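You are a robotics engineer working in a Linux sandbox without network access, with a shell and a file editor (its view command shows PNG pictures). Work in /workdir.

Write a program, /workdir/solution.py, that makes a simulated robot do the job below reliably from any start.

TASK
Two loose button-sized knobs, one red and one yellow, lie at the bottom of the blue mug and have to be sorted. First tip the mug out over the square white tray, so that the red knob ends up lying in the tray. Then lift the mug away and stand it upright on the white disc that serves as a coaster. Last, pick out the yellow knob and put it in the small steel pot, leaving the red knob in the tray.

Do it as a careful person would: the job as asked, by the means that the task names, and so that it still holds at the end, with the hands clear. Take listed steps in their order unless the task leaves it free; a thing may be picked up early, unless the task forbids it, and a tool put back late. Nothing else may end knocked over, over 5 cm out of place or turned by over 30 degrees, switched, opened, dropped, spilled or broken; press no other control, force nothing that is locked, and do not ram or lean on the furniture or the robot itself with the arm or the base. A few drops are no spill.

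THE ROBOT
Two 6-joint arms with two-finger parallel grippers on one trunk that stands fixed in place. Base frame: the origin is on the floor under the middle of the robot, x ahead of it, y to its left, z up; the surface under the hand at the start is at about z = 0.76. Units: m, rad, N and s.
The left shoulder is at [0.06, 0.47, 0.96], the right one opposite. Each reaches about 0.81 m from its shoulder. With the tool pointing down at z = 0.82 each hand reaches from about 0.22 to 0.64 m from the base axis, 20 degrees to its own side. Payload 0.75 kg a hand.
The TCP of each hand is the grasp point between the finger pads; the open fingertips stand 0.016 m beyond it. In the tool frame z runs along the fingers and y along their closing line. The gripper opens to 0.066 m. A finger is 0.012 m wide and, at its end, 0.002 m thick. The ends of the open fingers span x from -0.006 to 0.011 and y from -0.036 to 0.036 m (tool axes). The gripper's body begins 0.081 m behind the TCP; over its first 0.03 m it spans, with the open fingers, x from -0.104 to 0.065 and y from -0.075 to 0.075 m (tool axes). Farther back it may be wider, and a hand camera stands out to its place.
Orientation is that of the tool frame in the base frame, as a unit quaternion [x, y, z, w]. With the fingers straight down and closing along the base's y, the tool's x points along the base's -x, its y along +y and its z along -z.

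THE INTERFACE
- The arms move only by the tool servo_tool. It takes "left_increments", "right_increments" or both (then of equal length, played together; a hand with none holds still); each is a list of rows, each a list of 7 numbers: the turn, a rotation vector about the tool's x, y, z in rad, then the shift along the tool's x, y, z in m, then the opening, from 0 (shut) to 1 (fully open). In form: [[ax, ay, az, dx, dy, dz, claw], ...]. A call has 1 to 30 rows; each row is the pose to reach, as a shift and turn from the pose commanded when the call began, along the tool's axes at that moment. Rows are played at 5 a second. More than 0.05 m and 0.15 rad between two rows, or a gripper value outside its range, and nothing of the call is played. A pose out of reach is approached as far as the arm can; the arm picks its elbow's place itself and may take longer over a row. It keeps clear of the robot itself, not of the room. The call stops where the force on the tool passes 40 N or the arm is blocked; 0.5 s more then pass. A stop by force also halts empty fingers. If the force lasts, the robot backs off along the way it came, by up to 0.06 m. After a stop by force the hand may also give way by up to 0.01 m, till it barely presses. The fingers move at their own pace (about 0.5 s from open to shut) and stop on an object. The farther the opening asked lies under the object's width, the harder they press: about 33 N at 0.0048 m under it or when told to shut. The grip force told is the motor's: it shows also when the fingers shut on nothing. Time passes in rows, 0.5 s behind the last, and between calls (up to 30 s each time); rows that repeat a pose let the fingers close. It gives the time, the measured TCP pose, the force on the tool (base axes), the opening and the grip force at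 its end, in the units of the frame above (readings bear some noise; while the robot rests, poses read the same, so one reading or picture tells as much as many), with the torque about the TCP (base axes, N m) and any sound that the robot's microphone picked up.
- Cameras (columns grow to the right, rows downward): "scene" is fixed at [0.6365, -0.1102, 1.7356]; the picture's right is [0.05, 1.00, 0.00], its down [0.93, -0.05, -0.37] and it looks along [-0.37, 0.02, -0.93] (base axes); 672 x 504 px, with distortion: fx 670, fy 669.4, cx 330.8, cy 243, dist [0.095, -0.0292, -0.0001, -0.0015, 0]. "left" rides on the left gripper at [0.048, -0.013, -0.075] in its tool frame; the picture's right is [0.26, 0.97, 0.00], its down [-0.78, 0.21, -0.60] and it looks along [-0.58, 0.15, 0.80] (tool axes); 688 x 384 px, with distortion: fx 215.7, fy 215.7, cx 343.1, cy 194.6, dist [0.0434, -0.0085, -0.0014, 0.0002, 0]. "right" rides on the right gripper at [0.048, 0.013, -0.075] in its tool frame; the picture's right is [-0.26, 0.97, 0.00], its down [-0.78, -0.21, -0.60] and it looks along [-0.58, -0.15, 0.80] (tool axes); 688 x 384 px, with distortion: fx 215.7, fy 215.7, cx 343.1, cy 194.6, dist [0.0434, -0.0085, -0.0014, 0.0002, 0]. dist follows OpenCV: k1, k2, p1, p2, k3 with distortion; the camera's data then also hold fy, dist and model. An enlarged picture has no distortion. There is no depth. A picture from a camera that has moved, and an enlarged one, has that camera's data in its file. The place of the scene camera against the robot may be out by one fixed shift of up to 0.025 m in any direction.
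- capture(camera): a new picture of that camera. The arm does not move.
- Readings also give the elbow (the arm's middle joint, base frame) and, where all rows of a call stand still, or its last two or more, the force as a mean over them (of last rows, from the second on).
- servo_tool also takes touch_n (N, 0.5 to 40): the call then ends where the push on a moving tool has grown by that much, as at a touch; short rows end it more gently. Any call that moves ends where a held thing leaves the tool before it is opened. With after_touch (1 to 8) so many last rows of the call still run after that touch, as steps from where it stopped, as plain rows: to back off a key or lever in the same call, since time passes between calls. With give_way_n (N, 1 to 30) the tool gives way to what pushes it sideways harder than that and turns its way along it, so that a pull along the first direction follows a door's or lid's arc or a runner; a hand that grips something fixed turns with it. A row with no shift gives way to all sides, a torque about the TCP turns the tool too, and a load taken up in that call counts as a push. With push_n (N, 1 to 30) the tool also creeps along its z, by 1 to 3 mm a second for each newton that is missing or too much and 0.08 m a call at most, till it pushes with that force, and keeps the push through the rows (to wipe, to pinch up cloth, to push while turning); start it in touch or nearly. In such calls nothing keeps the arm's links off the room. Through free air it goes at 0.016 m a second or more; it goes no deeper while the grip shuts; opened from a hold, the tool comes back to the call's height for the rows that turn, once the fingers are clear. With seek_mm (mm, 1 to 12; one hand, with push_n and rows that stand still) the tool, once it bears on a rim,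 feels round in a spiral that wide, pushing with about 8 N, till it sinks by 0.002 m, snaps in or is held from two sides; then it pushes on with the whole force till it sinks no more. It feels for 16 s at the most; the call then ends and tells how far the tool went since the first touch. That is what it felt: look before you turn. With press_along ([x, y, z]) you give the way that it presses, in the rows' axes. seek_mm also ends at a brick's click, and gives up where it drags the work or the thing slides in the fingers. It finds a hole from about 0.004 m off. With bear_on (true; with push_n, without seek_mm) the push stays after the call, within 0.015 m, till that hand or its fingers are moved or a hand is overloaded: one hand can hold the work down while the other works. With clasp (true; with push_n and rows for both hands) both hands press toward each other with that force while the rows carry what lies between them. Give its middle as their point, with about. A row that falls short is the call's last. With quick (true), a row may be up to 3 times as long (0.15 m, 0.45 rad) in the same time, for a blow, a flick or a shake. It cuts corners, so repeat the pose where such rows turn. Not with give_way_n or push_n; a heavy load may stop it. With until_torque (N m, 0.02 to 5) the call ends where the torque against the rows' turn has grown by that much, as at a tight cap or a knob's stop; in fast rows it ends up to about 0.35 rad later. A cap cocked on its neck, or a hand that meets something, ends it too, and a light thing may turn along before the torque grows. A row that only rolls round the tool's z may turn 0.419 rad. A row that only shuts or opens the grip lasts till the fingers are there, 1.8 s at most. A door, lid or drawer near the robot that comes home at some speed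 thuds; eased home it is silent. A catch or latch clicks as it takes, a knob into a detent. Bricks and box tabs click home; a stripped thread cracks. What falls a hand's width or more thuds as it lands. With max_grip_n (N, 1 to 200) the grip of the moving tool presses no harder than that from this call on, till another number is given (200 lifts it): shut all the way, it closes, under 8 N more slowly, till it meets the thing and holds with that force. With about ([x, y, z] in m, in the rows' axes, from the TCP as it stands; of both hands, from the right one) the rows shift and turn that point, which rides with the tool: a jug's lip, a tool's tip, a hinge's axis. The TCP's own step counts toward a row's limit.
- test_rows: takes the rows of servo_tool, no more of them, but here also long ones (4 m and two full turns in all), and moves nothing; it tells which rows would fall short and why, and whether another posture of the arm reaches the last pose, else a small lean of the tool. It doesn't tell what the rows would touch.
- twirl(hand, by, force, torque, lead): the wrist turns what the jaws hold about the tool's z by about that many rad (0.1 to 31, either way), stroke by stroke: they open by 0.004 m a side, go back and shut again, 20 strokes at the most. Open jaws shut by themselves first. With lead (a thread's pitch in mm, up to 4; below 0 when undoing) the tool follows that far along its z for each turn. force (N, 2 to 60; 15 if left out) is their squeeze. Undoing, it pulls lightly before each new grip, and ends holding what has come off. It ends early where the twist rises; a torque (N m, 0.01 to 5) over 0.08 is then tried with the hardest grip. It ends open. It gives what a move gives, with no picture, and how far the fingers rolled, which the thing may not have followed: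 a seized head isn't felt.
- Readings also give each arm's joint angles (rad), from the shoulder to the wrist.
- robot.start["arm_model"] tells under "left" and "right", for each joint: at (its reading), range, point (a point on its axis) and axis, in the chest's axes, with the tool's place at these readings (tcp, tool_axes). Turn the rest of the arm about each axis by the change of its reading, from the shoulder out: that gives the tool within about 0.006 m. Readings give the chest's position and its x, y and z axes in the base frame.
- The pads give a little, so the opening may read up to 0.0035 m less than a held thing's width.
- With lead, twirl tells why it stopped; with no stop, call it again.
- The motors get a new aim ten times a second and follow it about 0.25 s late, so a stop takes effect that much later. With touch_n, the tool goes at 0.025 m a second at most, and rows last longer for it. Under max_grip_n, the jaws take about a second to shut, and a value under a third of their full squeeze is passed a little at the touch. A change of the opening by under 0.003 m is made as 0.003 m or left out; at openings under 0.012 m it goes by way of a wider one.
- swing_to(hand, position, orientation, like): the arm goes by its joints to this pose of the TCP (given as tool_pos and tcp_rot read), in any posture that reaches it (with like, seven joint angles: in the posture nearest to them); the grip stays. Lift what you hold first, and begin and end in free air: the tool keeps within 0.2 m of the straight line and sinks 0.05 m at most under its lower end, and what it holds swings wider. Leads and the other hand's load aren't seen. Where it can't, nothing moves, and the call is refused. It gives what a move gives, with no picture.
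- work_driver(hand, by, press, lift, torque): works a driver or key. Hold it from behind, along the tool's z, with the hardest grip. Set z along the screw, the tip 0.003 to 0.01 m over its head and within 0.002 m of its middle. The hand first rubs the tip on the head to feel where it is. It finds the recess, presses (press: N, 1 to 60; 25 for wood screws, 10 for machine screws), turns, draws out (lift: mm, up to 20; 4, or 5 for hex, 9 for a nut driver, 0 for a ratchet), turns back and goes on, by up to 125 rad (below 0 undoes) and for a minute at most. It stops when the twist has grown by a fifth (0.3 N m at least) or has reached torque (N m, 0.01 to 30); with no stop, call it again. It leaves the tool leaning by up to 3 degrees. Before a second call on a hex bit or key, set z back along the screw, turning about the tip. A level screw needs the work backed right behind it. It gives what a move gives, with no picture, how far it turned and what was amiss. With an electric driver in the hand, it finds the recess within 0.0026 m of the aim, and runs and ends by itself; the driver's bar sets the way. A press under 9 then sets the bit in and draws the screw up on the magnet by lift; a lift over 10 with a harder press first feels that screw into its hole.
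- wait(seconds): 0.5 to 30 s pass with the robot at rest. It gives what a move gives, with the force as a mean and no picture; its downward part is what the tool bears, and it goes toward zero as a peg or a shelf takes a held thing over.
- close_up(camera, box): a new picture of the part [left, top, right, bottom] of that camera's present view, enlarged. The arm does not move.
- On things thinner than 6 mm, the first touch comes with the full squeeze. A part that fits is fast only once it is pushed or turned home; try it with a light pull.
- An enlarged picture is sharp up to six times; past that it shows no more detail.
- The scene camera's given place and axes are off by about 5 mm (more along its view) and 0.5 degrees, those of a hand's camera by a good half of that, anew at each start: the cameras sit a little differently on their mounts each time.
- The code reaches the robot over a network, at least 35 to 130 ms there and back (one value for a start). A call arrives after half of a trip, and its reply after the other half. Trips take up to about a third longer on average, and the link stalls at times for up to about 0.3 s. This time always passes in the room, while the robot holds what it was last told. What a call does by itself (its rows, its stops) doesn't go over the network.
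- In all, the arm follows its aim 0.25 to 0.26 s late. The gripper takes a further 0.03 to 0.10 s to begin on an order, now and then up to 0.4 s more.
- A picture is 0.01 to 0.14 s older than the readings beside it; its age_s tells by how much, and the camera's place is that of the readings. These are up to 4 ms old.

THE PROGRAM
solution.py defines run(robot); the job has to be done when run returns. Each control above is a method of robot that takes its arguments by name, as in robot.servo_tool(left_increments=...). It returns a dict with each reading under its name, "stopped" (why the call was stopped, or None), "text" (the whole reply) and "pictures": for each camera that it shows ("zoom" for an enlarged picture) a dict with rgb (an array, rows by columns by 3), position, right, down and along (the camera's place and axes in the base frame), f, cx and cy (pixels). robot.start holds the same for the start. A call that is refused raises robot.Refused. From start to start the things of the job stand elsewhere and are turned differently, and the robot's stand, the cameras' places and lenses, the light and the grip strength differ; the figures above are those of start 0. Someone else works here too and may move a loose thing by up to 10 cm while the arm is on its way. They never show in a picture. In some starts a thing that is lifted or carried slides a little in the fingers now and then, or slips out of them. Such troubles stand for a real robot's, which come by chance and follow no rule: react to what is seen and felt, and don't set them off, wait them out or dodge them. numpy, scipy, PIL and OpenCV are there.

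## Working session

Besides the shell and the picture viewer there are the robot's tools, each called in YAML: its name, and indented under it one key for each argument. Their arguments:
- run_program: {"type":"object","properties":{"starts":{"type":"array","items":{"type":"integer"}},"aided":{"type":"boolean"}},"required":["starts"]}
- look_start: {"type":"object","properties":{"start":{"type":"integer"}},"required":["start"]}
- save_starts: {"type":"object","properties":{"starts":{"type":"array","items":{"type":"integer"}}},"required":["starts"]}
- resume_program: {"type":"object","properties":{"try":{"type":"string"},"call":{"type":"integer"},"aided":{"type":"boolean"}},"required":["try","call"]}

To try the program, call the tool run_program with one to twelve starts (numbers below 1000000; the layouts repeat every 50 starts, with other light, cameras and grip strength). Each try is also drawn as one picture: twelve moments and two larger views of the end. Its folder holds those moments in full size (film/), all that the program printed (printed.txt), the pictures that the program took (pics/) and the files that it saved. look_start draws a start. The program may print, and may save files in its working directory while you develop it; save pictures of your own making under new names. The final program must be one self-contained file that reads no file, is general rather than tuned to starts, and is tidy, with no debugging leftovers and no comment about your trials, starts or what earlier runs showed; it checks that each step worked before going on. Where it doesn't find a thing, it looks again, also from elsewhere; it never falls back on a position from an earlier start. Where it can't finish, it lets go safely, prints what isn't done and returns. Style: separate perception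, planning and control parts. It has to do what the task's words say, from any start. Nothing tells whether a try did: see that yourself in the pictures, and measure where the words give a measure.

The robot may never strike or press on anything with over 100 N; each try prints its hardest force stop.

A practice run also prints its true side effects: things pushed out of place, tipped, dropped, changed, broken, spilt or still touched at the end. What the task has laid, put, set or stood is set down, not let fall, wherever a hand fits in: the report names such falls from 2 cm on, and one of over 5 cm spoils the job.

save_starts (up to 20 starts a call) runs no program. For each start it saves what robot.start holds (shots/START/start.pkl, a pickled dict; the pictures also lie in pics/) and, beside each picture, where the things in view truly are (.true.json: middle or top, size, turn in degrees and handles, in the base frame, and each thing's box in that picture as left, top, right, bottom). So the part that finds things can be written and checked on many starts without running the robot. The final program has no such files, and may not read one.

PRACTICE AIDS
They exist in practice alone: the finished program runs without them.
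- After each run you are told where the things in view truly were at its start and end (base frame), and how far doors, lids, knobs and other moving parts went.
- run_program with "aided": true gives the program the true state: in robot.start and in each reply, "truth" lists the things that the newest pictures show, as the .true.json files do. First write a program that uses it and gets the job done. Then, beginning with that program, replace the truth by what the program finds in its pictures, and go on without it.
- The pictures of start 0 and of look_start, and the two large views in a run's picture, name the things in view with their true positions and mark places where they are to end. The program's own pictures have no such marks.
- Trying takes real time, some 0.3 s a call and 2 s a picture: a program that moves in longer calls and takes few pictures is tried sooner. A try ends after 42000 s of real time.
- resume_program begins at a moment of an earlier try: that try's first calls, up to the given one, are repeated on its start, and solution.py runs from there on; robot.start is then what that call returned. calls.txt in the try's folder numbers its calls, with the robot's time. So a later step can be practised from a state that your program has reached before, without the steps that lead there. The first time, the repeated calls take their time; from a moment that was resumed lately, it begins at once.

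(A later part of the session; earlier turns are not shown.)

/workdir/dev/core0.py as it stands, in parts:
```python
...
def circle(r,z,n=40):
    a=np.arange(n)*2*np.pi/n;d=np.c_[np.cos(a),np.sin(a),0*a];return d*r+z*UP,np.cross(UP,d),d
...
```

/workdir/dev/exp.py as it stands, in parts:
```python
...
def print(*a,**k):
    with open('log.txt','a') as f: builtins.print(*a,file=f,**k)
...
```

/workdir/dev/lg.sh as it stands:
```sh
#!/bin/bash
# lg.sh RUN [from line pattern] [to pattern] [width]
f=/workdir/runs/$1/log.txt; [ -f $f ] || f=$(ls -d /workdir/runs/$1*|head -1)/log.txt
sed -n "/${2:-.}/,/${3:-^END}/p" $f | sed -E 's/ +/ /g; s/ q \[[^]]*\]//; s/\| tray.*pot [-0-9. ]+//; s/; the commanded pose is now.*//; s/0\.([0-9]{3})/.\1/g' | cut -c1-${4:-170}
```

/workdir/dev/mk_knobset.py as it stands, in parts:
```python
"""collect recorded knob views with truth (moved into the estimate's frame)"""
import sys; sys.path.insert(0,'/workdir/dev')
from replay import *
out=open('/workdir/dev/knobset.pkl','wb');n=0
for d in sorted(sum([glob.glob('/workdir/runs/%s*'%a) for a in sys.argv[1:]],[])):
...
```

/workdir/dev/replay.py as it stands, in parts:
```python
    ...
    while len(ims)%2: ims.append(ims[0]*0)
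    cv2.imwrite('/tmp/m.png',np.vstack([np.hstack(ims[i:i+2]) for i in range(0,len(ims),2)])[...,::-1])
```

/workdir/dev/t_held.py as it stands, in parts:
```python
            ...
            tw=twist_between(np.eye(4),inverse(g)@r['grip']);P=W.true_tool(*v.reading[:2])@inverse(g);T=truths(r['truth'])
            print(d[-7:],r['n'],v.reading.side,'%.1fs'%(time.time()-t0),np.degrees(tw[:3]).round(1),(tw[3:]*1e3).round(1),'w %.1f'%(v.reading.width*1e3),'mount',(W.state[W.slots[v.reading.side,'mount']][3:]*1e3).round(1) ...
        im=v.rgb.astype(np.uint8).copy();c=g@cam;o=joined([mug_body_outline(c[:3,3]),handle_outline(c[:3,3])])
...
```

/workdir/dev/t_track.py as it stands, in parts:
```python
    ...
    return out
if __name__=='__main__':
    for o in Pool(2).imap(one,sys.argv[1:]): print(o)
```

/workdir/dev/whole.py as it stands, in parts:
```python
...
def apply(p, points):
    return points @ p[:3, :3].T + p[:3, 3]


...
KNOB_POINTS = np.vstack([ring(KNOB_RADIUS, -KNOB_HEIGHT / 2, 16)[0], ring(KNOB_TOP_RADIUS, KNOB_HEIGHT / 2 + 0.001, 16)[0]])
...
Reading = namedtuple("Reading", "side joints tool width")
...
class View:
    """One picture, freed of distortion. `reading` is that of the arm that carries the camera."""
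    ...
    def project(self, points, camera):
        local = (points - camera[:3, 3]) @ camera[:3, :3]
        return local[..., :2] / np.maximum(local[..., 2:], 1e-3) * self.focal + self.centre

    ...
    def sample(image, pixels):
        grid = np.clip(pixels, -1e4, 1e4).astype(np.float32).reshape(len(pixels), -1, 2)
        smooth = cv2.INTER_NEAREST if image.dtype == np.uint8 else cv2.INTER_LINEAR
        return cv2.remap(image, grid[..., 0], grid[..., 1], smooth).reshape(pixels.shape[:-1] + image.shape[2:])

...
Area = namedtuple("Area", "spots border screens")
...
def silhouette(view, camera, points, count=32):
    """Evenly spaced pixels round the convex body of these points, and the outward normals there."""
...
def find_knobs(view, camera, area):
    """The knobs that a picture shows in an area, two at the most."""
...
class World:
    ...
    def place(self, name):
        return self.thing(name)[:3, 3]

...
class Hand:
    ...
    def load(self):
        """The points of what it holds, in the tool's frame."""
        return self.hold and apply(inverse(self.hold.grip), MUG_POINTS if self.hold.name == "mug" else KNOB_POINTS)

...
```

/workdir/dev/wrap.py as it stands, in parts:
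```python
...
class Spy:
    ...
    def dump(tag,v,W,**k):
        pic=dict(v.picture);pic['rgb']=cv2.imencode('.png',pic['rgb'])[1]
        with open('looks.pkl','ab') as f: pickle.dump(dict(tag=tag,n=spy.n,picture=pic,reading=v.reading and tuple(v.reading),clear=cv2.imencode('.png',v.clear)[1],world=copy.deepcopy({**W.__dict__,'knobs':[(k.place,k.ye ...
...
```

```bash
cd /workdir && cat > dev/e_knob.py <<'EOF'
"""evaluate find_knobs on dev/knobset.pkl; args: categories"""
import sys,pickle,collections; sys.path.insert(0,'/workdir/dev')
from whole import *
import whole
from multiprocessing import Pool
def recs():
    with open('/workdir/dev/knobset.pkl','rb') as f:
        while True:
            try: yield pickle.load(f)
            except EOFError: return
def cat(r):
    sp=r['area'][0];z=sp[0,2];a='table' if z<.761 else 'tray' if z<.764 else 'cup'
    d=np.linalg.norm(r['cam'][:3,3]-sp.mean(0))
    return a+('-scene' if r['reading'] is None else '-near' if len(sp)<700 and d<.16 else '-mid' if d<.34 else '-far')
def view(r):
    pic=dict(r['picture']);pic['rgb']=cv2.imdecode(pic['rgb'],1)
    v=View(pic,r['reading'] and Reading(*r['reading']));v.clear=cv2.imdecode(r['clear'],0);return v
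def one(r):
    v=view(r);area=Area(*r['area']);cam=r['cam'];fits={};fk=whole.fit_knob
    def spy(*a):
        x=fk(*a);fits[id(x[0])]=x;return x
    whole.fit_knob=spy
    ks=find_knobs(v,cam,area);whole.fit_knob=fk
    T=[(i,c,t) for i,(c,t,y) in enumerate(r['knobs']) if np.linalg.norm((area.spots-c)[:,:2],axis=1).min()<.008]
    vis=[i for i,c,t in T if v.sample(v.clear,v.project(c+KNOB_POINTS,cam)[:,None]).mean()>.7]
    res=[];used=set()
    for k in ks:
        d=[np.linalg.norm((k.centre-c)[:2]) for c,t,y in r['knobs']] or [9];i=int(np.argmin(d));ok=d[i]<.016 and i not in used
        if ok: used.add(i)
        res.append(dict(ok=ok,i=i,d=d[i],y=k.yellowness,score=float(fits[id(k.place)][1]),tilt=np.degrees(np.arccos(k.place[2,2])),tt=r['knobs'][i][1] if ok else -1,place=k.place))
    return dict(run=r['run'],n=r['n'],cat=cat(r),res=res,missed=[i for i in vis if i not in used],two=len(r['knobs'])==2,tried=[(p,float(s)) for p,s in fits.values()])
if __name__=='__main__':
    with Pool(2) as p: out=list(p.imap(one,(r for r in recs() if len(sys.argv)<2 or any(a in cat(r) for a in sys.argv[1:])),4))
    pickle.dump(out,open('/tmp/eknob.pkl','wb'))
    for c in sorted({o['cat'] for o in out}):
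        os_=[o for o in out if o['cat']==c];hits=[x for o in os_ for x in o['res'] if x['ok']]
        fp=['%s:%d(%.2f)'%(o['run'],o['n'],x['score']) for o in os_ for x in o['res'] if not x['ok']];ms=['%s:%d'%(o['run'],o['n']) for o in os_ if o['missed']]
        print(c,len(os_),'hits',len(hits),'err %.1f'%(1e3*np.median([x['d'] for x in hits] or [0])),'score p10 %.2f'%np.percentile([x['score'] for x in hits] or [0],10),'stance ok %.2f'%np.mean([(abs(x['tilt']-96)<9)==(abs(x['tt']-96)<30) for x in hits] or [0]),'\n   FP',len(fp),' '.join(fp[:7]).replace('_start','s'),'\n   miss',len(ms),' '.join(ms[:8]).replace('_start','s'))
EOF
time python3 dev/e_knob.py
```

```text
multiprocessing.pool.RemoteTraceback: 
"""
Traceback (most recent call last):
  File "/workdir/dev/e_knob.py", line 19, in one
    v=view(r);area=Area(*r['area']);cam=r['cam'];fits={};fk=whole.fit_knob
                   ~~~~^^^^^^^^^^^^
TypeError: Area.__new__() missing 1 required positional argument: 'screens'
"""

The above exception was the direct cause of the following exception:

Traceback (most recent call last):
  File "/workdir/dev/e_knob.py", line 33, in <module>
    with Pool(2) as p: out=list(p.imap(one,(r for r in recs() if len(sys.argv)<2 or any(a in cat(r) for a in sys.argv[1:])),4))
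                           ~~~~^^^^^^^^^^^^^^^^^^^^^^^^^^^^^^^^^^^^^^^^^^^^^^^^^^^^^^^^^^^^^^^^^^^^^^^^^^^^^^^^^^^^^^^^^^^^^^^^
TypeError: Area.__new__() missing 1 required positional argument: 'screens'

real	0m0.429s
user	0m0.543s
sys	0m0.086s
```

```bash
cd /workdir && sed -i "s/area=Area(\*r\['area'\])/area=Area(*(list(r['area'])+[[]])[:3])/" dev/e_knob.py && time python3 dev/e_knob.py && cat > /tmp/col.py <<'EOF'
import pickle,numpy as np
out=pickle.load(open('/tmp/eknob.pkl','rb'))
for i in (0,1):
  for name,lo,hi in (('up',-1,30),('side',60,130),('down',150,181)):
    for cam in ('scene','far','mid','near'):
        ys=[x['y'] for o in out if o['two'] and o['cat'].startswith('tray') and o['cat'].endswith(cam) for x in o['res'] if x['ok'] and x['i']==i and lo<x['tt']<hi]
        if ys: print(['red','yel'][i],name,cam,len(ys),np.percentile(ys,[0,10,50,90,100]).round())
EOF
python3 /tmp/col.py
```

```text
cup-mid 70 hits 34 err 1.2 score p10 0.64 stance ok 0.88 
   FP 0  
   miss 1 032s66:121
table-mid 42 hits 7 err 1.2 score p10 0.46 stance ok 1.00 
   FP 1 032s65:216(0.49) 
   miss 1 032s101:165
table-near 5 hits 1 err 2.5 score p10 0.47 stance ok 1.00 
   FP 0  
   miss 4 032s102:166 032s102:512 032s69:208 032s69:438
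tray-far 196 hits 259 err 1.4 score p10 0.64 stance ok 0.90 
   FP 4 024s60:170(0.47) 025s60:94(0.47) 025s60:172(0.43) 032s102:517(0.55) 
   miss 4 021s15:118 025s62:120 025s62:157 032s101:84
tray-mid 136 hits 104 err 1.2 score p10 0.67 stance ok 0.93 
   FP 5 032s101:133(0.47) 032s101:343(0.49) 032s68:107(0.45) 032s68:107(0.44) 032s68:121(0.48) 
   miss 0 
tray-near 78 hits 85 err 1.8 score p10 0.56 stance ok 0.82 
   FP 0  
   miss 0 
tray-scene 98 hits 112 err 1.3 score p10 0.76 stance ok 0.92 
   FP 17 021s54:86(0.55) 021s54:130(0.57) 021s54:188(0.55) 021s54:239(0.55) 021s54:290(0.55) 021s54:329(0.55) 021s54:383(0.56) 
   miss 4 021s54:86 021s54:130 021s54:188 025s60:92
red up scene 12 [-211. -210. -198.  -94.  -65.]
red up far 30 [-478. -435. -339. -249. -114.]
red up near 1 [-179. -179. -179. -179. -179.]
red side scene 35 [-170.  -58.  -28.  -20.  -16.]
red side far 69 [-330. -263.  -57.    0.   49.]
red side mid 27 [-353.  -53.  -17.   -3.    0.]
red side near 5 [-69. -65. -58.  -8.  11.]
red down scene 23 [0. 0. 0. 0. 0.]
red down far 65 [-9.  0.  0.  0.  0.]
red down mid 36 [-1.  0.  0.  0.  0.]
red down near 9 [-5. -5.  0.  0.  0.]
yel up scene 8 [187. 187. 205. 214. 220.]
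yel up far 14 [255. 322. 366. 496. 547.]
yel up near 9 [141. 154. 193. 217. 247.]
yel side scene 23 [17. 19. 29. 36. 80.]
yel side far 39 [  0.   2.  37. 196. 429.]
yel side mid 3 [19. 21. 29. 31. 31.]
yel side near 35 [  0.   3.  24. 142. 161.]
yel down scene 9 [-0. -0.  0.  4.  5.]
yel down far 38 [-1.  0.  0.  0.  0.]
yel down mid 31 [0. 0. 0. 0. 0.]
yel down near 26 [0. 0. 0. 0. 0.]
real	0m29.869s
user	0m54.635s
sys	0m4.032s
```

```bash
cd /workdir && cat > dev/s_knob.py <<'EOF'
"""s_knob.py 032s102:166 ... : crops round the fits, brightened"""
import sys; sys.path.insert(0,'/workdir/dev')
from e_knob import *
want=[a.replace('s','_start').split(':') for a in sys.argv[1:]];ims=[]
for r in recs():
    if [r['run'],str(r['n'])] not in want: continue
    o=one(r);v=view(r);cam=r['cam']
    pts=[x['place'][:3,3] for x in o['res'] if not x['ok']]+[r['knobs'][i][0] for i in o['missed']] or [x['place'][:3,3] for x in o['res']]
    for c in pts[:2]:
        p=v.project(c,cam);sc=v.focal[0]/np.linalg.norm(c-cam[:3,3])*.035;M=np.array([[110/sc,0,110-p[0]*110/sc],[0,110/sc,110-p[1]*110/sc]])
        im=cv2.warpAffine((255*(v.rgb/255)**.6*(0.75+0.25*v.clear[...,None])).astype(np.uint8),M,(220,220),flags=cv2.INTER_CUBIC)
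        for P,s in o['tried']:
            good=any(x['place'] is P or np.allclose(x['place'],P) for x in o['res'])
            if good or s>.3:
                for q in silhouette(v,cam,apply(P,KNOB_POINTS))[0]: cv2.circle(im,tuple(int(a) for a in (M@np.r_[q,1])*16),12,(0,255,0) if good else (255,0,0),-1,cv2.LINE_AA,4)
        cv2.putText(im,'%s:%d %s'%(r['run'].replace('_start','s'),r['n'],' '.join('%.2f/%d'%(x['score'],x['y']) for x in o['res'])),(2,12),0,.36,(255,255,255),1);ims.append(im)
while len(ims)%6: ims.append(ims[0]*0)
cv2.imwrite('/tmp/m.png',np.vstack([np.hstack(ims[i:i+6]) for i in range(0,len(ims),6)])[...,::-1])
EOF
python3 - <<'EOF'
import pickle
out=pickle.load(open('/tmp/eknob.pkl','rb'))
print([(o['run'],o['n'],round(x['y'])) for o in out if o['two'] for x in o['res'] if x['ok'] and x['i']==0 and x['y']>5])
EOF
python3 dev/s_knob.py 032s66:121 032s65:216 032s101:165 032s102:166 032s69:208 024s60:170 025s60:94 021s15:118 025s62:120 032s101:84 032s101:133 032s68:107 021s54:86 025s60:92 032s69:114
```

```text
[('032_start102', 81, 49), ('032_start102', 83, 8), ('032_start102', 88, 11)]
```

View /tmp/m.png

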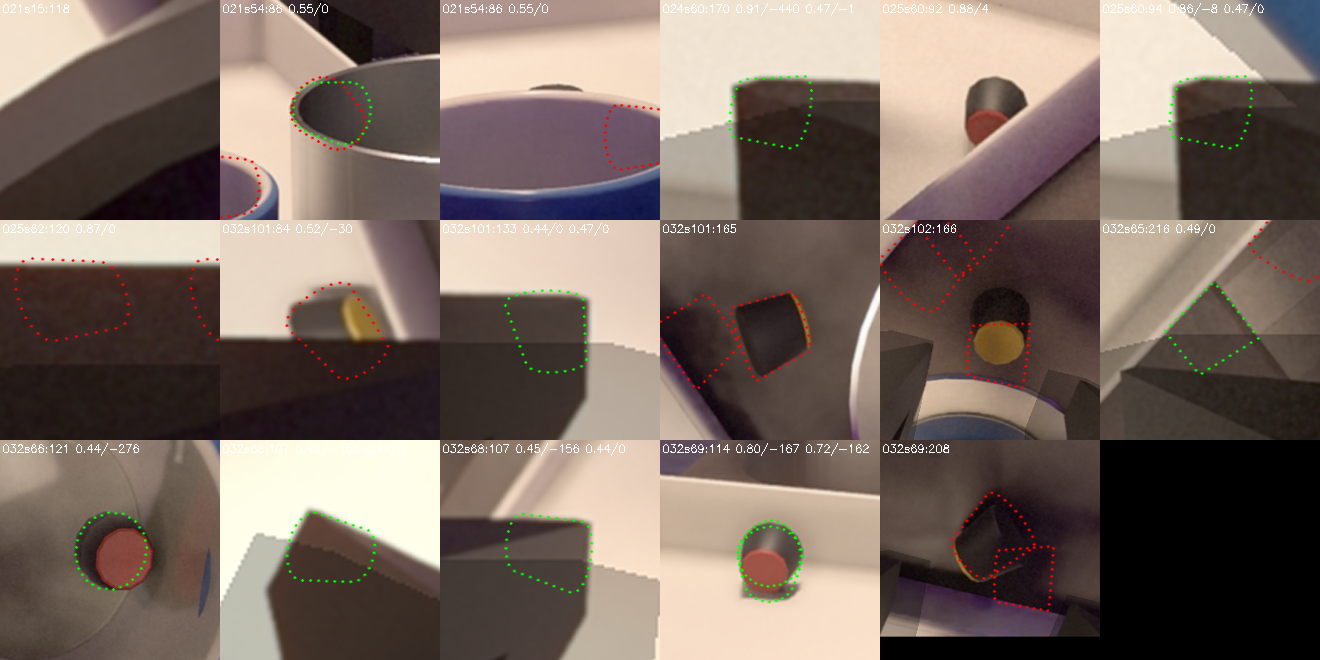

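```bash
cd /workdir && python3 dev/s_knob.py 032s102:81 032s102:83 032s102:88 && dev/lg.sh 032_start102 'count_knobs' 'take_knob' 200 | grep knobs
```

```text
> count_knobs #77 t=137.9
 knobs #81 right -> [ .327 -0.04 .772] t96 y49 [ .333 -0.06 .772] t96 y49 | knob .325 -.038 .773 t97 y104 | knob .331 -.056 .773 t97 y-135
 knobs #83 left -> [ .335 -.061 .772] t96 y107 [ .328 -0.04 .771] t0 y8 | knob .325 -.038 .773 t97 y104 | knob .331 -.056 .773 t97 y-135
 knobs #85 scene -> [ .328 -.039 .772] t96 y-37 [ .334 -.058 .772] t96 y20 | knob .325 -.038 .773 t97 y104 | knob .331 -.056 .773 t97 y-135
> count_knobs #102 t=173.2
 knobs #105 right -> [ .325 -.033 .772] t96 y-25 | knob .323 -.032 .773 t97 y105 | knob .362 .070 .768 t0 y161
 knobs #107 left -> [ .324 -0.03 .772] t180 y-47 | knob .323 -.032 .773 t97 y105 | knob .362 .070 .768 t0 y161
 knobs #109 scene -> [ .325 -.034 .772] t96 y-39 | knob .323 -.032 .773 t97 y105 | knob .362 .070 .768 t0 y161
 knobs #114 left -> | knob .323 -.032 .773 t97 y105 | knob .362 .070 .768 t0 y161
 knobs #119 left -> | knob .323 -.032 .773 t97 y105 | knob .362 .070 .768 t0 y161
 knobs #124 left -> | knob .323 -.032 .773 t97 y105 | knob .362 .070 .768 t0 y161
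 knobs #128 right -> | knob .323 -.032 .773 t97 y105 | knob .362 .070 .768 t0 y161
 knobs #132 left -> [ .325 -.035 .772] t96 y-24 | knob .323 -.032 .773 t97 y105 | knob .362 .070 .768 t0 y161
 knobs #136 right -> [ .325 -.034 .772] t96 y-74 | knob .323 -.032 .773 t97 y105 | knob .362 .070 .768 t0 y161
 knobs #140 left -> | knob .323 -.032 .773 t97 y105 | knob .362 .070 .768 t0 y161
 knobs #145 left -> | knob .323 -.032 .773 t97 y105 | knob .362 .070 .768 t0 y161
 knobs #150 left -> | knob .323 -.032 .773 t97 y105 | knob .362 .070 .768 t0 y161
 knobs #155 left -> | knob .323 -.032 .773 t97 y105 | knob .362 .070 .768 t0 y161
 knobs #158 left -> [.364 0.07 .769] t180 y240 | knob .323 -.032 .773 t97 y105 | knob .362 .070 .768 t0 y161
 knobs #161 left -> [.366 .069 .768] t0 y279 | knob .323 -.032 .773 t97 y105 | knob .362 .070 .768 t0 y161
> count_knobs #168 t=268.4
 knobs #171 right -> [ .326 -.033 .772] t96 y-26 [ .435 -.101 .772] t96 y-200 | knob .323 -.032 .773 t97 y105 | knob .362 .070 .768 t0 y161
 knobs #173 left -> [ .325 -0.03 .772] t180 y-47 | knob .323 -.032 .773 t97 y105 | knob .362 .070 .768 t0 y161
 knobs #175 scene -> [ .326 -.034 .772] t96 y-31 | knob .323 -.032 .773 t97 y105 | knob .362 .070 .768 t0 y161
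 knobs #178 right -> | knob .323 -.032 .773 t97 y105 | knob .362 .070 .768 t0 y161
 knobs #184 left -> | knob .323 -.032 .773 t97 y105 | knob .362 .070 .768 t0 y161
 knobs #189 left -> | knob .323 -.032 .773 t97 y105 | knob .362 .070 .768 t0 y161
 knobs #194 left -> | knob .323 -.032 .773 t97 y105 | knob .362 .070 .768 t0 y161
 knobs #198 right -> | knob .323 -.032 .773 t97 y105 | knob .362 .070 .768 t0 y161
 knobs #202 left -> [ .325 -.034 .772] t96 y-21 | knob .323 -.032 .773 t97 y105 | knob .362 .070 .768 t0 y161
 knobs #206 right -> [ .325 -.033 .772] t96 y-77 | knob .323 -.032 .773 t97 y105 | knob .362 .070 .768 t0 y161
 knobs #210 left -> | knob .323 -.032 .773 t97 y105 | knob .362 .070 .768 t0 y161
 knobs #215 left -> | knob .323 -.032 .773 t97 y105 | knob .362 .070 .768 t0 y161
 knobs #220 left -> | knob .323 -.032 .773 t97 y105 | knob .362 .070 .768 t0 y161
 knobs #225 left -> | knob .323 -.032 .773 t97 y105 | knob .362 .070 .768 t0 y161
 knobs #228 left -> [.366 .068 .768] t0 y235 | knob .323 -.032 .773 t97 y105 | knob .362 .070 .768 t0 y161
 knobs #231 left -> [.366 .069 .768] t0 y274 | knob .323 -.032 .773 t97 y105 | knob .362 .070 .768 t0 y161
> count_knobs #236 t=372.4
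 knobs #239 right -> [ .326 -.034 .772] t96 y-26 [ .432 -.102 .772] t96 y-158 | knob .323 -.032 .773 t97 y105 | knob .362 .070 .768 t0 y161
 knobs #241 left -> [ .325 -.031 .772] t180 y-49 | knob .323 -.032 .773 t97 y105 | knob .362 .070 .768 t0 y161
 knobs #243 scene -> [ .326 -.034 .772] t96 y-37 | knob .323 -.032 .773 t97 y105 | knob .362 .070 .768 t0 y161
 knobs #246 right -> | knob .323 -.032 .773 t97 y105 | knob .362 .070 .768 t0 y161
 knobs #252 left -> | knob .323 -.032 .773 t97 y105 | knob .362 .070 .768 t0 y161
 knobs #257 left -> | knob .323 -.032 .773 t97 y105 | knob .362 .070 .768 t0 y161
 knobs #262 left -> | knob .323 -.032 .773 t97 y105 | knob .362 .070 .768 t0 y161
 knobs #266 right -> | knob .323 -.032 .773 t97 y105 | knob .362 .070 .768 t0 y161
 knobs #270 left -> [ .325 -.034 .772] t96 y-20 | knob .323 -.032 .773 t97 y105 | knob .362 .070 .768 t0 y161
 knobs #274 right -> [ .326 -.033 .772] t96 y-79 | knob .323 -.032 .773 t97 y105 | knob .362 .070 .768 t0 y161
 knobs #278 left -> | knob .323 -.032 .773 t97 y105 | knob .362 .070 .768 t0 y161
 knobs #283 left -> | knob .323 -.032 .773 t97 y105 | knob .362 .070 .768 t0 y161
 knobs #288 left -> | knob .323 -.032 .773 t97 y105 | knob .362 .070 .768 t0 y161
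 knobs #293 left -> | knob .323 -.032 .773 t97 y105 | knob .362 .070 .768 t0 y161
 knobs #296 left -> [.364 .069 .769] t180 y233 | knob .323 -.032 .773 t97 y105 | knob .362 .070 .768 t0 y161
 knobs #299 left -> | knob .323 -.032 .773 t97 y105 | knob .362 .070 .768 t0 y161
 knobs #302 left -> [.366 .068 .768] t0 y452 | knob .323 -.032 .773 t97 y105 | knob .362 .070 .768 t0 y161
 knobs #305 left -> [.366 .068 .768] t0 y278 | knob .323 -.032 .773 t97 y105 | knob .362 .070 .768 t0 y161
> count_knobs #310 t=483.0
 knobs #313 right -> [ .326 -.034 .772] t96 y-23 [ .434 -.098 .772] t96 y-183 | knob .323 -.032 .773 t97 y105 | knob .362 .070 .768 t0 y161
 knobs #315 left -> [ .325 -.031 .772] t180 y-46 | knob .323 -.032 .773 t97 y105 | knob .362 .070 .768 t0 y161
 knobs #317 scene -> [ .327 -.034 .772] t96 y-39 | knob .323 -.032 .773 t97 y105 | knob .362 .070 .768 t0 y161
 knobs #320 right -> | knob .323 -.032 .773 t97 y105 | knob .362 .070 .768 t0 y161
 knobs #326 left -> | knob .323 -.032 .773 t97 y105 | knob .362 .070 .768 t0 y161
 knobs #331 left -> | knob .323 -.032 .773 t97 y105 | knob .362 .070 .768 t0 y161
 knobs #336 left -> | knob .323 -.032 .773 t97 y105 | knob .362 .070 .768 t0 y161
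 knobs #340 right -> | knob .323 -.032 .773 t97 y105 | knob .362 .070 .768 t0 y161
 knobs #344 left -> [ .326 -.034 .772] t96 y-20 | knob .323 -.032 .773 t97 y105 | knob .362 .070 .768 t0 y161
 knobs #348 right -> [ .326 -.033 .772] t96 y-76 | knob .323 -.032 .773 t97 y105 | knob .362 .070 .768 t0 y161
 knobs #352 left -> | knob .323 -.032 .773 t97 y105 | knob .362 .070 .768 t0 y161
 knobs #357 left -> | knob .323 -.032 .773 t97 y105 | knob .362 .070 .768 t0 y161
 knobs #362 left -> | knob .323 -.032 .773 t97 y105 | knob .362 .070 .768 t0 y161
 knobs #367 left -> | knob .323 -.032 .773 t97 y105 | knob .362 .070 .768 t0 y161
 knobs #370 left -> [.364 .069 .769] t180 y237 | knob .323 -.032 .773 t97 y105 | knob .362 .070 .768 t0 y161
 knobs #373 left -> [.367 .068 .768] t0 y268 | knob .323 -.032 .773 t97 y105 | knob .362 .070 .768 t0 y161
> count_knobs #378 t=589.3
 knobs #381 right -> [ .327 -.034 .772] t96 y-27 [ .435 -.101 .772] t96 y-167 | knob .323 -.032 .773 t97 y105 | knob .362 .070 .768 t0 y161
 knobs #383 left -> [ .325 -.031 .772] t180 y-54 | knob .323 -.032 .773 t97 y105 | knob .362 .070 .768 t0 y161
 knobs #385 scene -> [ .327 -.034 .772] t96 y-37 | knob .323 -.032 .773 t97 y105 | knob .362 .070 .768 t0 y161
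 knobs #388 right -> | knob .323 -.032 .773 t97 y105 | knob .362 .070 .768 t0 y161
 knobs #394 left -> | knob .323 -.032 .773 t97 y105 | knob .362 .070 .768 t0 y161
 knobs #399 left -> | knob .323 -.032 .773 t97 y105 | knob .362 .070 .768 t0 y161
 knobs #404 left -> | knob .323 -.032 .773 t97 y105 | knob .362 .070 .768 t0 y161
 knobs #408 right -> | knob .323 -.032 .773 t97 y105 | knob .362 .070 .768 t0 y161
 knobs #412 left -> [ .326 -.034 .772] t96 y-19 | knob .323 -.032 .773 t97 y105 | knob .362 .070 .768 t0 y161
 knobs #416 right -> [ .326 -.033 .772] t96 y-75 | knob .323 -.032 .773 t97 y105 | knob .362 .070 .768 t0 y161
 knobs #420 left -> | knob .323 -.032 .773 t97 y105 | knob .362 .070 .768 t0 y161
 knobs #425 left -> | knob .323 -.032 .773 t97 y105 | knob .362 .070 .768 t0 y161
 knobs #430 left -> | knob .323 -.032 .773 t97 y105 | knob .362 .070 .768 t0 y161
 knobs #435 left -> | knob .323 -.032 .773 t97 y105 | knob .362 .070 .768 t0 y161
 knobs #438 left -> [.364 .069 .769] t180 y232 | knob .323 -.032 .773 t97 y105 | knob .362 .070 .768 t0 y161
 knobs #441 left -> [.366 .068 .768] t0 y269 | knob .323 -.032 .773 t97 y105 | knob .362 .070 .768 t0 y161
> count_knobs #446 t=694.1
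 knobs #449 right -> [ .327 -.034 .772] t96 y-27 [ .433 -.103 .772] t96 y-181 | knob .323 -.032 .773 t97 y105 | knob .362 .070 .768 t0 y161
 knobs #451 left -> [ .325 -0.03 .772] t180 y-47 | knob .323 -.032 .773 t97 y105 | knob .362 .070 .768 t0 y161
 knobs #453 scene -> [ .327 -.034 .772] t96 y-37 | knob .323 -.032 .773 t97 y105 | knob .362 .070 .768 t0 y161
 knobs #456 right -> | knob .323 -.032 .773 t97 y105 | knob .362 .070 .768 t0 y161
 knobs #462 left -> | knob .323 -.032 .773 t97 y105 | knob .362 .070 .768 t0 y161
 knobs #467 left -> | knob .323 -.032 .773 t97 y105 | knob .362 .070 .768 t0 y161
 knobs #472 left -> | knob .323 -.032 .773 t97 y105 | knob .362 .070 .768 t0 y161
 knobs #476 right -> | knob .323 -.032 .773 t97 y105 | knob .362 .070 .768 t0 y161
 knobs #480 left -> [ .326 -.034 .772] t96 y-19 | knob .323 -.032 .773 t97 y105 | knob .362 .070 .768 t0 y161
 knobs #484 right -> [ .326 -.033 .772] t96 y-75 | knob .323 -.032 .773 t97 y105 | knob .362 .070 .768 t0 y161
 knobs #488 left -> | knob .323 -.032 .773 t97 y105 | knob .362 .070 .768 t0 y161
 knobs #493 left -> | knob .323 -.032 .773 t97 y105 | knob .362 .070 .768 t0 y161
 knobs #498 left -> | knob .323 -.032 .773 t97 y105 | knob .362 .070 .768 t0 y161
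 knobs #503 left -> | knob .323 -.032 .773 t97 y105 | knob .362 .070 .768 t0 y161
 knobs #506 left -> [.367 .068 .768] t0 y240 | knob .323 -.032 .773 t97 y105 | knob .362 .070 .768 t0 y161
 knobs #509 left -> [.367 .068 .768] t0 y273 | knob .323 -.032 .773 t97 y105 | knob .362 .070 .768 t0 y161
> count_knobs #514 t=798.4
 knobs #517 right -> [ .327 -.034 .772] t96 y-26 [ .433 -0.1 .772] t96 y-167 | knob .323 -.032 .773 t97 y105 | knob .362 .070 .768 t0 y161
 knobs #519 left -> [ .326 -.031 .772] t180 y-48 | knob .323 -.032 .773 t97 y105 | knob .362 .070 .768 t0 y161
 knobs #521 scene -> [ .327 -.034 .772] t96 y-35 | knob .323 -.032 .773 t97 y105 | knob .362 .070 .768 t0 y161
 knobs #524 right -> | knob .323 -.032 .773 t97 y105 | knob .362 .070 .768 t0 y161
 knobs #530 left -> | knob .323 -.032 .773 t97 y105 | knob .362 .070 .768 t0 y161
 knobs #535 left -> | knob .323 -.032 .773 t97 y105 | knob .362 .070 .768 t0 y161
 knobs #540 left -> | knob .323 -.032 .773 t97 y105 | knob .362 .070 .768 t0 y161
 knobs #544 right -> | knob .323 -.032 .773 t97 y105 | knob .362 .070 .768 t0 y161
 knobs #548 left -> [ .326 -.034 .772] t96 y-18 | knob .323 -.032 .773 t97 y105 | knob .362 .070 .768 t0 y161
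 knobs #552 right -> [ .326 -.033 .772] t96 y-77 | knob .323 -.032 .773 t97 y105 | knob .362 .070 .768 t0 y161
 knobs #556 left -> | knob .323 -.032 .773 t97 y105 | knob .362 .070 .768 t0 y161
 knobs #561 left -> | knob .323 -.032 .773 t97 y105 | knob .362 .070 .768 t0 y161
 knobs #566 left -> | knob .323 -.032 .773 t97 y105 | knob .362 .070 .768 t0 y161
 knobs #571 left -> | knob .323 -.032 .773 t97 y105 | knob .362 .070 .768 t0 y161
 knobs #574 left -> [.364 .069 .769] t180 y237 | knob .323 -.032 .773 t97 y105 | knob .362 .070 .768 t0 y161
 knobs #577 left -> [.367 .068 .768] t0 y271 | knob .323 -.032 .773 t97 y105 | knob .362 .070 .768 t0 y161
> count_knobs #582 t=902.6
 knobs #585 right -> [ .327 -.034 .772] t96 y-25 [ .434 -.101 .772] t96 y-184 | knob .323 -.032 .773 t97 y105 | knob .362 .070 .768 t0 y161
 knobs #587 left -> [ .326 -.031 .772] t180 y-47 | knob .323 -.032 .773 t97 y105 | knob .362 .070 .768 t0 y161
 knobs #589 scene -> [ .327 -.034 .772] t96 y-38 | knob .323 -.032 .773 t97 y105 | knob .362 .070 .768 t0 y161
 knobs #592 right -> | knob .323 -.032 .773 t97 y105 | knob .362 .070 .768 t0 y161
 knobs #598 left -> | knob .323 -.032 .773 t97 y105 | knob .362 .070 .768 t0 y161
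 knobs #603 left -> | knob .323 -.032 .773 t97 y105 | knob .362 .070 .768 t0 y161
 knobs #608 left -> | knob .323 -.032 .773 t97 y105 | knob .362 .070 .768 t0 y161
 knobs #612 right -> | knob .323 -.032 .773 t97 y105 | knob .362 .070 .768 t0 y161
 knobs #616 left -> [ .326 -.034 .772] t96 y-19 | knob .323 -.032 .773 t97 y105 | knob .362 .070 .768 t0 y161
 knobs #620 right -> [ .327 -.034 .772] t96 y-76 | knob .323 -.032 .773 t97 y105 | knob .362 .070 .768 t0 y161
 knobs #624 left -> | knob .323 -.032 .773 t97 y105 | knob .362 .070 .768 t0 y161
 knobs #629 left -> | knob .323 -.032 .773 t97 y105 | knob .362 .070 .768 t0 y161
 knobs #634 left -> | knob .323 -.032 .773 t97 y105 | knob .362 .070 .768 t0 y161
 knobs #639 left -> | knob .323 -.032 .773 t97 y105 | knob .362 .070 .768 t0 y161
 knobs #642 left -> [.364 .069 .769] t180 y236 | knob .323 -.032 .773 t97 y105 | knob .362 .070 .768 t0 y161
 knobs #645 left -> [.367 .068 .768] t0 y270 | knob .323 -.032 .773 t97 y105 | knob .362 .070 .768 t0 y161
> count_knobs #650 t=1006.8
 knobs #653 right -> [ .327 -.034 .772] t96 y-30 [ .429 -.101 .772] t96 y-181 | knob .323 -.032 .773 t97 y105 | knob .362 .070 .768 t0 y161
 knobs #655 left -> [ .326 -0.03 .772] t180 y-47 | knob .323 -.032 .773 t97 y105 | knob .362 .070 .768 t0 y161
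 knobs #657 scene -> [ .327 -.034 .772] t96 y-31 | knob .323 -.032 .773 t97 y105 | knob .362 .070 .768 t0 y161
 knobs #660 right -> | knob .323 -.032 .773 t97 y105 | knob .362 .070 .768 t0 y161
 knobs #666 left -> | knob .323 -.032 .773 t97 y105 | knob .362 .070 .768 t0 y161
 knobs #671 left -> | knob .323 -.032 .773 t97 y105 | knob .362 .070 .768 t0 y161
 knobs #676 left -> | knob .323 -.032 .773 t97 y105 | knob .362 .070 .768 t0 y161
 knobs #680 right -> | knob .323 -.032 .773 t97 y105 | knob .362 .070 .768 t0 y161
 knobs #684 left -> [ .327 -.034 .772] t96 y-20 | knob .323 -.032 .773 t97 y105 | knob .362 .070 .768 t0 y161
 knobs #688 right -> [ .326 -.034 .772] t96 y-80 | knob .323 -.032 .773 t97 y105 | knob .362 .070 .768 t0 y161
 knobs #692 left -> | knob .323 -.032 .773 t97 y105 | knob .362 .070 .768 t0 y161
 knobs #697 left -> | knob .323 -.032 .773 t97 y105 | knob .362 .070 .768 t0 y161
 knobs #702 left -> | knob .323 -.032 .773 t97 y105 | knob .362 .070 .768 t0 y161
 knobs #707 left -> | knob .323 -.032 .773 t97 y105 | knob .362 .070 .768 t0 y161
 knobs #710 left -> [.364 .069 .769] t180 y237 | knob .323 -.032 .773 t97 y105 | knob .362 .070 .768 t0 y161
 knobs #713 left -> [.366 .068 .768] t0 y270 | knob .323 -.032 .773 t97 y105 | knob .362 .070 .768 t0 y161
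> count_knobs #718 t=1110.7
 knobs #721 right -> [ .327 -.034 .772] t96 y-28 [ .432 -.103 .772] t96 y-180 | knob .323 -.032 .773 t97 y105 | knob .362 .070 .768 t0 y161
 knobs #723 left -> [ .326 -.031 .772] t180 y-44 | knob .323 -.032 .773 t97 y105 | knob .362 .070 .768 t0 y161
 knobs #725 scene -> [ .327 -.034 .772] t96 y-33 | knob .323 -.032 .773 t97 y105 | knob .362 .070 .768 t0 y161
 knobs #728 right -> | knob .323 -.032 .773 t97 y105 | knob .362 .070 .768 t0 y161
 knobs #734 left -> | knob .323 -.032 .773 t97 y105 | knob .362 .070 .768 t0 y161
 knobs #739 left -> | knob .323 -.032 .773 t97 y105 | knob .362 .070 .768 t0 y161
 knobs #744 left -> | knob .323 -.032 .773 t97 y105 | knob .362 .070 .768 t0 y161
 knobs #748 right -> | knob .323 -.032 .773 t97 y105 | knob .362 .070 .768 t0 y161
 knobs #752 left -> [ .327 -.034 .772] t96 y-22 | knob .323 -.032 .773 t97 y105 | knob .362 .070 .768 t0 y161
 knobs #756 right -> [ .327 -.034 .772] t96 y-73 | knob .323 -.032 .773 t97 y105 | knob .362 .070 .768 t0 y161
 knobs #760 left -> | knob .323 -.032 .773 t97 y105 | knob .362 .070 .768 t0 y161
 knobs #765 left -> | knob .323 -.032 .773 t97 y105 | knob .362 .070 .768 t0 y161
 knobs #770 left -> | knob .323 -.032 .773 t97 y105 | knob .362 .070 .768 t0 y161
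 knobs #775 left -> | knob .323 -.032 .773 t97 y105 | knob .362 .070 .768 t0 y161
 knobs #778 left -> [.364 .069 .769] t180 y236 | knob .323 -.032 .773 t97 y105 | knob .362 .070 .768 t0 y161
 knobs #781 left -> [.367 .068 .768] t0 y269 | knob .323 -.032 .773 t97 y105 | knob .362 .070 .768 t0 y161
> count_knobs #786 t=1214.4
 knobs #789 right -> [ .327 -.034 .772] t96 y-27 [ .434 -.101 .772] t96 y-184 | knob .323 -.032 .773 t97 y105 | knob .362 .070 .768 t0 y161
 knobs #791 left -> [ .326 -.031 .772] t180 y-47 | knob .323 -.032 .773 t97 y105 | knob .362 .070 .768 t0 y161
 knobs #793 scene -> [ .327 -.034 .772] t96 y-38 | knob .323 -.032 .773 t97 y105 | knob .362 .070 .768 t0 y161
 knobs #796 right -> | knob .323 -.032 .773 t97 y105 | knob .362 .070 .768 t0 y161
 knobs #802 left -> | knob .323 -.032 .773 t97 y105 | knob .362 .070 .768 t0 y161
 knobs #807 left -> | knob .323 -.032 .773 t97 y105 | knob .362 .070 .768 t0 y161
 knobs #812 left -> | knob .323 -.032 .773 t97 y105 | knob .362 .070 .768 t0 y161
 knobs #816 right -> | knob .323 -.032 .773 t97 y105 | knob .362 .070 .768 t0 y161
 knobs #820 left -> [ .327 -.034 .772] t96 y-20 | knob .323 -.032 .773 t97 y105 | knob .362 .070 .768 t0 y161
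 knobs #824 right -> [ .326 -.033 .772] t96 y-77 | knob .323 -.032 .773 t97 y105 | knob .362 .070 .768 t0 y161
 knobs #828 left -> | knob .323 -.032 .773 t97 y105 | knob .362 .070 .768 t0 y161
 knobs #833 left -> | knob .323 -.032 .773 t97 y105 | knob .362 .070 .768 t0 y161
 knobs #838 left -> | knob .323 -.032 .773 t97 y105 | knob .362 .070 .768 t0 y161
 knobs #843 left -> | knob .323 -.032 .773 t97 y105 | knob .362 .070 .768 t0 y161
 knobs #846 left -> [.364 .069 .769] t180 y232 | knob .323 -.032 .773 t97 y105 | knob .362 .070 .768 t0 y161
 knobs #849 left -> [.367 .068 .768] t0 y270 | knob .323 -.032 .773 t97 y105 | knob .362 .070 .768 t0 y161
> count_knobs #854 t=1317.7
 knobs #857 right -> [ .327 -.034 .772] t96 y-25 [ .431 -.102 .772] t96 y-225 | knob .323 -.032 .773 t97 y105 | knob .362 .070 .768 t0 y161
 knobs #859 left -> [ .326 -.031 .772] t180 y-48 | knob .323 -.032 .773 t97 y105 | knob .362 .070 .768 t0 y161
 knobs #861 scene -> [ .328 -.034 .772] t96 y-36 | knob .323 -.032 .773 t97 y105 | knob .362 .070 .768 t0 y161
 knobs #864 right -> | knob .323 -.032 .773 t97 y105 | knob .362 .070 .768 t0 y161
 knobs #870 left -> | knob .323 -.032 .773 t97 y105 | knob .362 .070 .768 t0 y161
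 knobs #875 left -> | knob .323 -.032 .773 t97 y105 | knob .362 .070 .768 t0 y161
 knobs #880 left -> | knob .323 -.032 .773 t97 y105 | knob .362 .070 .768 t0 y161
 knobs #884 right -> | knob .323 -.032 .773 t97 y105 | knob .362 .070 .768 t0 y161
 knobs #888 left -> [ .327 -.034 .772] t96 y-20 | knob .323 -.032 .773 t97 y105 | knob .362 .070 .768 t0 y161
 knobs #892 right -> [ .327 -.034 .772] t96 y-77 | knob .323 -.032 .773 t97 y105 | knob .362 .070 .768 t0 y161
 knobs #896 left -> | knob .323 -.032 .773 t97 y105 | knob .362 .070 .768 t0 y161
 knobs #901 left -> | knob .323 -.032 .773 t97 y105 | knob .362 .070 .768 t0 y161
 knobs #906 left -> | knob .323 -.032 .773 t97 y105 | knob .362 .070 .768 t0 y161
 knobs #911 left -> | knob .323 -.032 .773 t97 y105 | knob .362 .070 .768 t0 y161
 knobs #914 left -> [.367 .068 .768] t0 y233 | knob .323 -.032 .773 t97 y105 | knob .362 .070 .768 t0 y161
 knobs #917 left -> [.367 .068 .768] t0 y275 | knob .323 -.032 .773 t97 y105 | knob .362 .070 .768 t0 y161
> count_knobs #922 t=1422.3
 knobs #925 right -> [ .328 -.034 .772] t96 y-22 [ 0.43 -.101 .772] t96 y-167 | knob .323 -.032 .773 t97 y105 | knob .362 .070 .768 t0 y161
 knobs #927 left -> [ .326 -.031 .772] t180 y-49 | knob .323 -.032 .773 t97 y105 | knob .362 .070 .768 t0 y161
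 knobs #929 scene -> [ .328 -.034 .772] t96 y-31 | knob .323 -.032 .773 t97 y105 | knob .362 .070 .768 t0 y161
 knobs #932 right -> | knob .323 -.032 .773 t97 y105 | knob .362 .070 .768 t0 y161
 knobs #938 left -> | knob .323 -.032 .773 t97 y105 | knob .362 .070 .768 t0 y161
 knobs #943 left -> | knob .323 -.032 .773 t97 y105 | knob .362 .070 .768 t0 y161
 knobs #948 left -> | knob .323 -.032 .773 t97 y105 | knob .362 .070 .768 t0 y161
 knobs #952 right -> | knob .323 -.032 .773 t97 y105 | knob .362 .070 .768 t0 y161
 knobs #956 left -> [ .327 -.034 .772] t96 y-19 | knob .323 -.032 .773 t97 y105 | knob .362 .070 .768 t0 y161
 knobs #960 right -> [ .327 -.034 .772] t96 y-75 | knob .323 -.032 .773 t97 y105 | knob .362 .070 .768 t0 y161
 knobs #964 left -> | knob .323 -.032 .773 t97 y105 | knob .362 .070 .768 t0 y161
 knobs #969 left -> | knob .323 -.032 .773 t97 y105 | knob .362 .070 .768 t0 y161
 knobs #974 left -> | knob .323 -.032 .773 t97 y105 | knob .362 .070 .768 t0 y161
 knobs #979 left -> | knob .323 -.032 .773 t97 y105 | knob .362 .070 .768 t0 y161
 knobs #982 left -> [.364 .069 .769] t180 y238 | knob .323 -.032 .773 t97 y105 | knob .362 .070 .768 t0 y161
 knobs #985 left -> [.367 .068 .768] t0 y273 | knob .323 -.032 .773 t97 y105 | knob .362 .070 .768 t0 y161
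> count_knobs #990 t=1525.8
 knobs #993 right -> [ .327 -.034 .772] t96 y-30 [ .433 -.103 .772] t96 y-206 | knob .323 -.032 .773 t97 y105 | knob .362 .070 .768 t0 y161
 knobs #995 left -> [ .326 -0.03 .772] t180 y-46 | knob .323 -.032 .773 t97 y105 | knob .362 .070 .768 t0 y161
 knobs #997 scene -> [ .328 -.034 .772] t96 y-38 | knob .323 -.032 .773 t97 y105 | knob .362 .070 .768 t0 y161
 knobs #1000 right -> | knob .323 -.032 .773 t97 y105 | knob .362 .070 .768 t0 y161
 knobs #1006 left -> | knob .323 -.032 .773 t97 y105 | knob .362 .070 .768 t0 y161
 knobs #1011 left -> | knob .323 -.032 .773 t97 y105 | knob .362 .070 .768 t0 y161
 knobs #1016 left -> | knob .323 -.032 .773 t97 y105 | knob .362 .070 .768 t0 y161
 knobs #1020 right -> | knob .323 -.032 .773 t97 y105 | knob .362 .070 .768 t0 y161
 knobs #1024 left -> [ .327 -.034 .772] t96 y-18 | knob .323 -.032 .773 t97 y105 | knob .362 .070 .768 t0 y161
 knobs #1028 right -> [ .327 -.034 .772] t96 y-76 | knob .323 -.032 .773 t97 y105 | knob .362 .070 .768 t0 y161
 knobs #1032 left -> | knob .323 -.032 .773 t97 y105 | knob .362 .070 .768 t0 y161
 knobs #1037 left -> | knob .323 -.032 .773 t97 y105 | knob .362 .070 .768 t0 y161
 knobs #1042 left -> | knob .323 -.032 .773 t97 y105 | knob .362 .070 .768 t0 y161
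 knobs #1047 left -> | knob .323 -.032 .773 t97 y105 | knob .362 .070 .768 t0 y161
 knobs #1050 left -> [.367 .068 .768] t0 y233 | knob .323 -.032 .773 t97 y105 | knob .362 .070 .768 t0 y161
 knobs #1053 left -> [.367 .068 .768] t0 y273 | knob .323 -.032 .773 t97 y105 | knob .362 .070 .768 t0 y161
```

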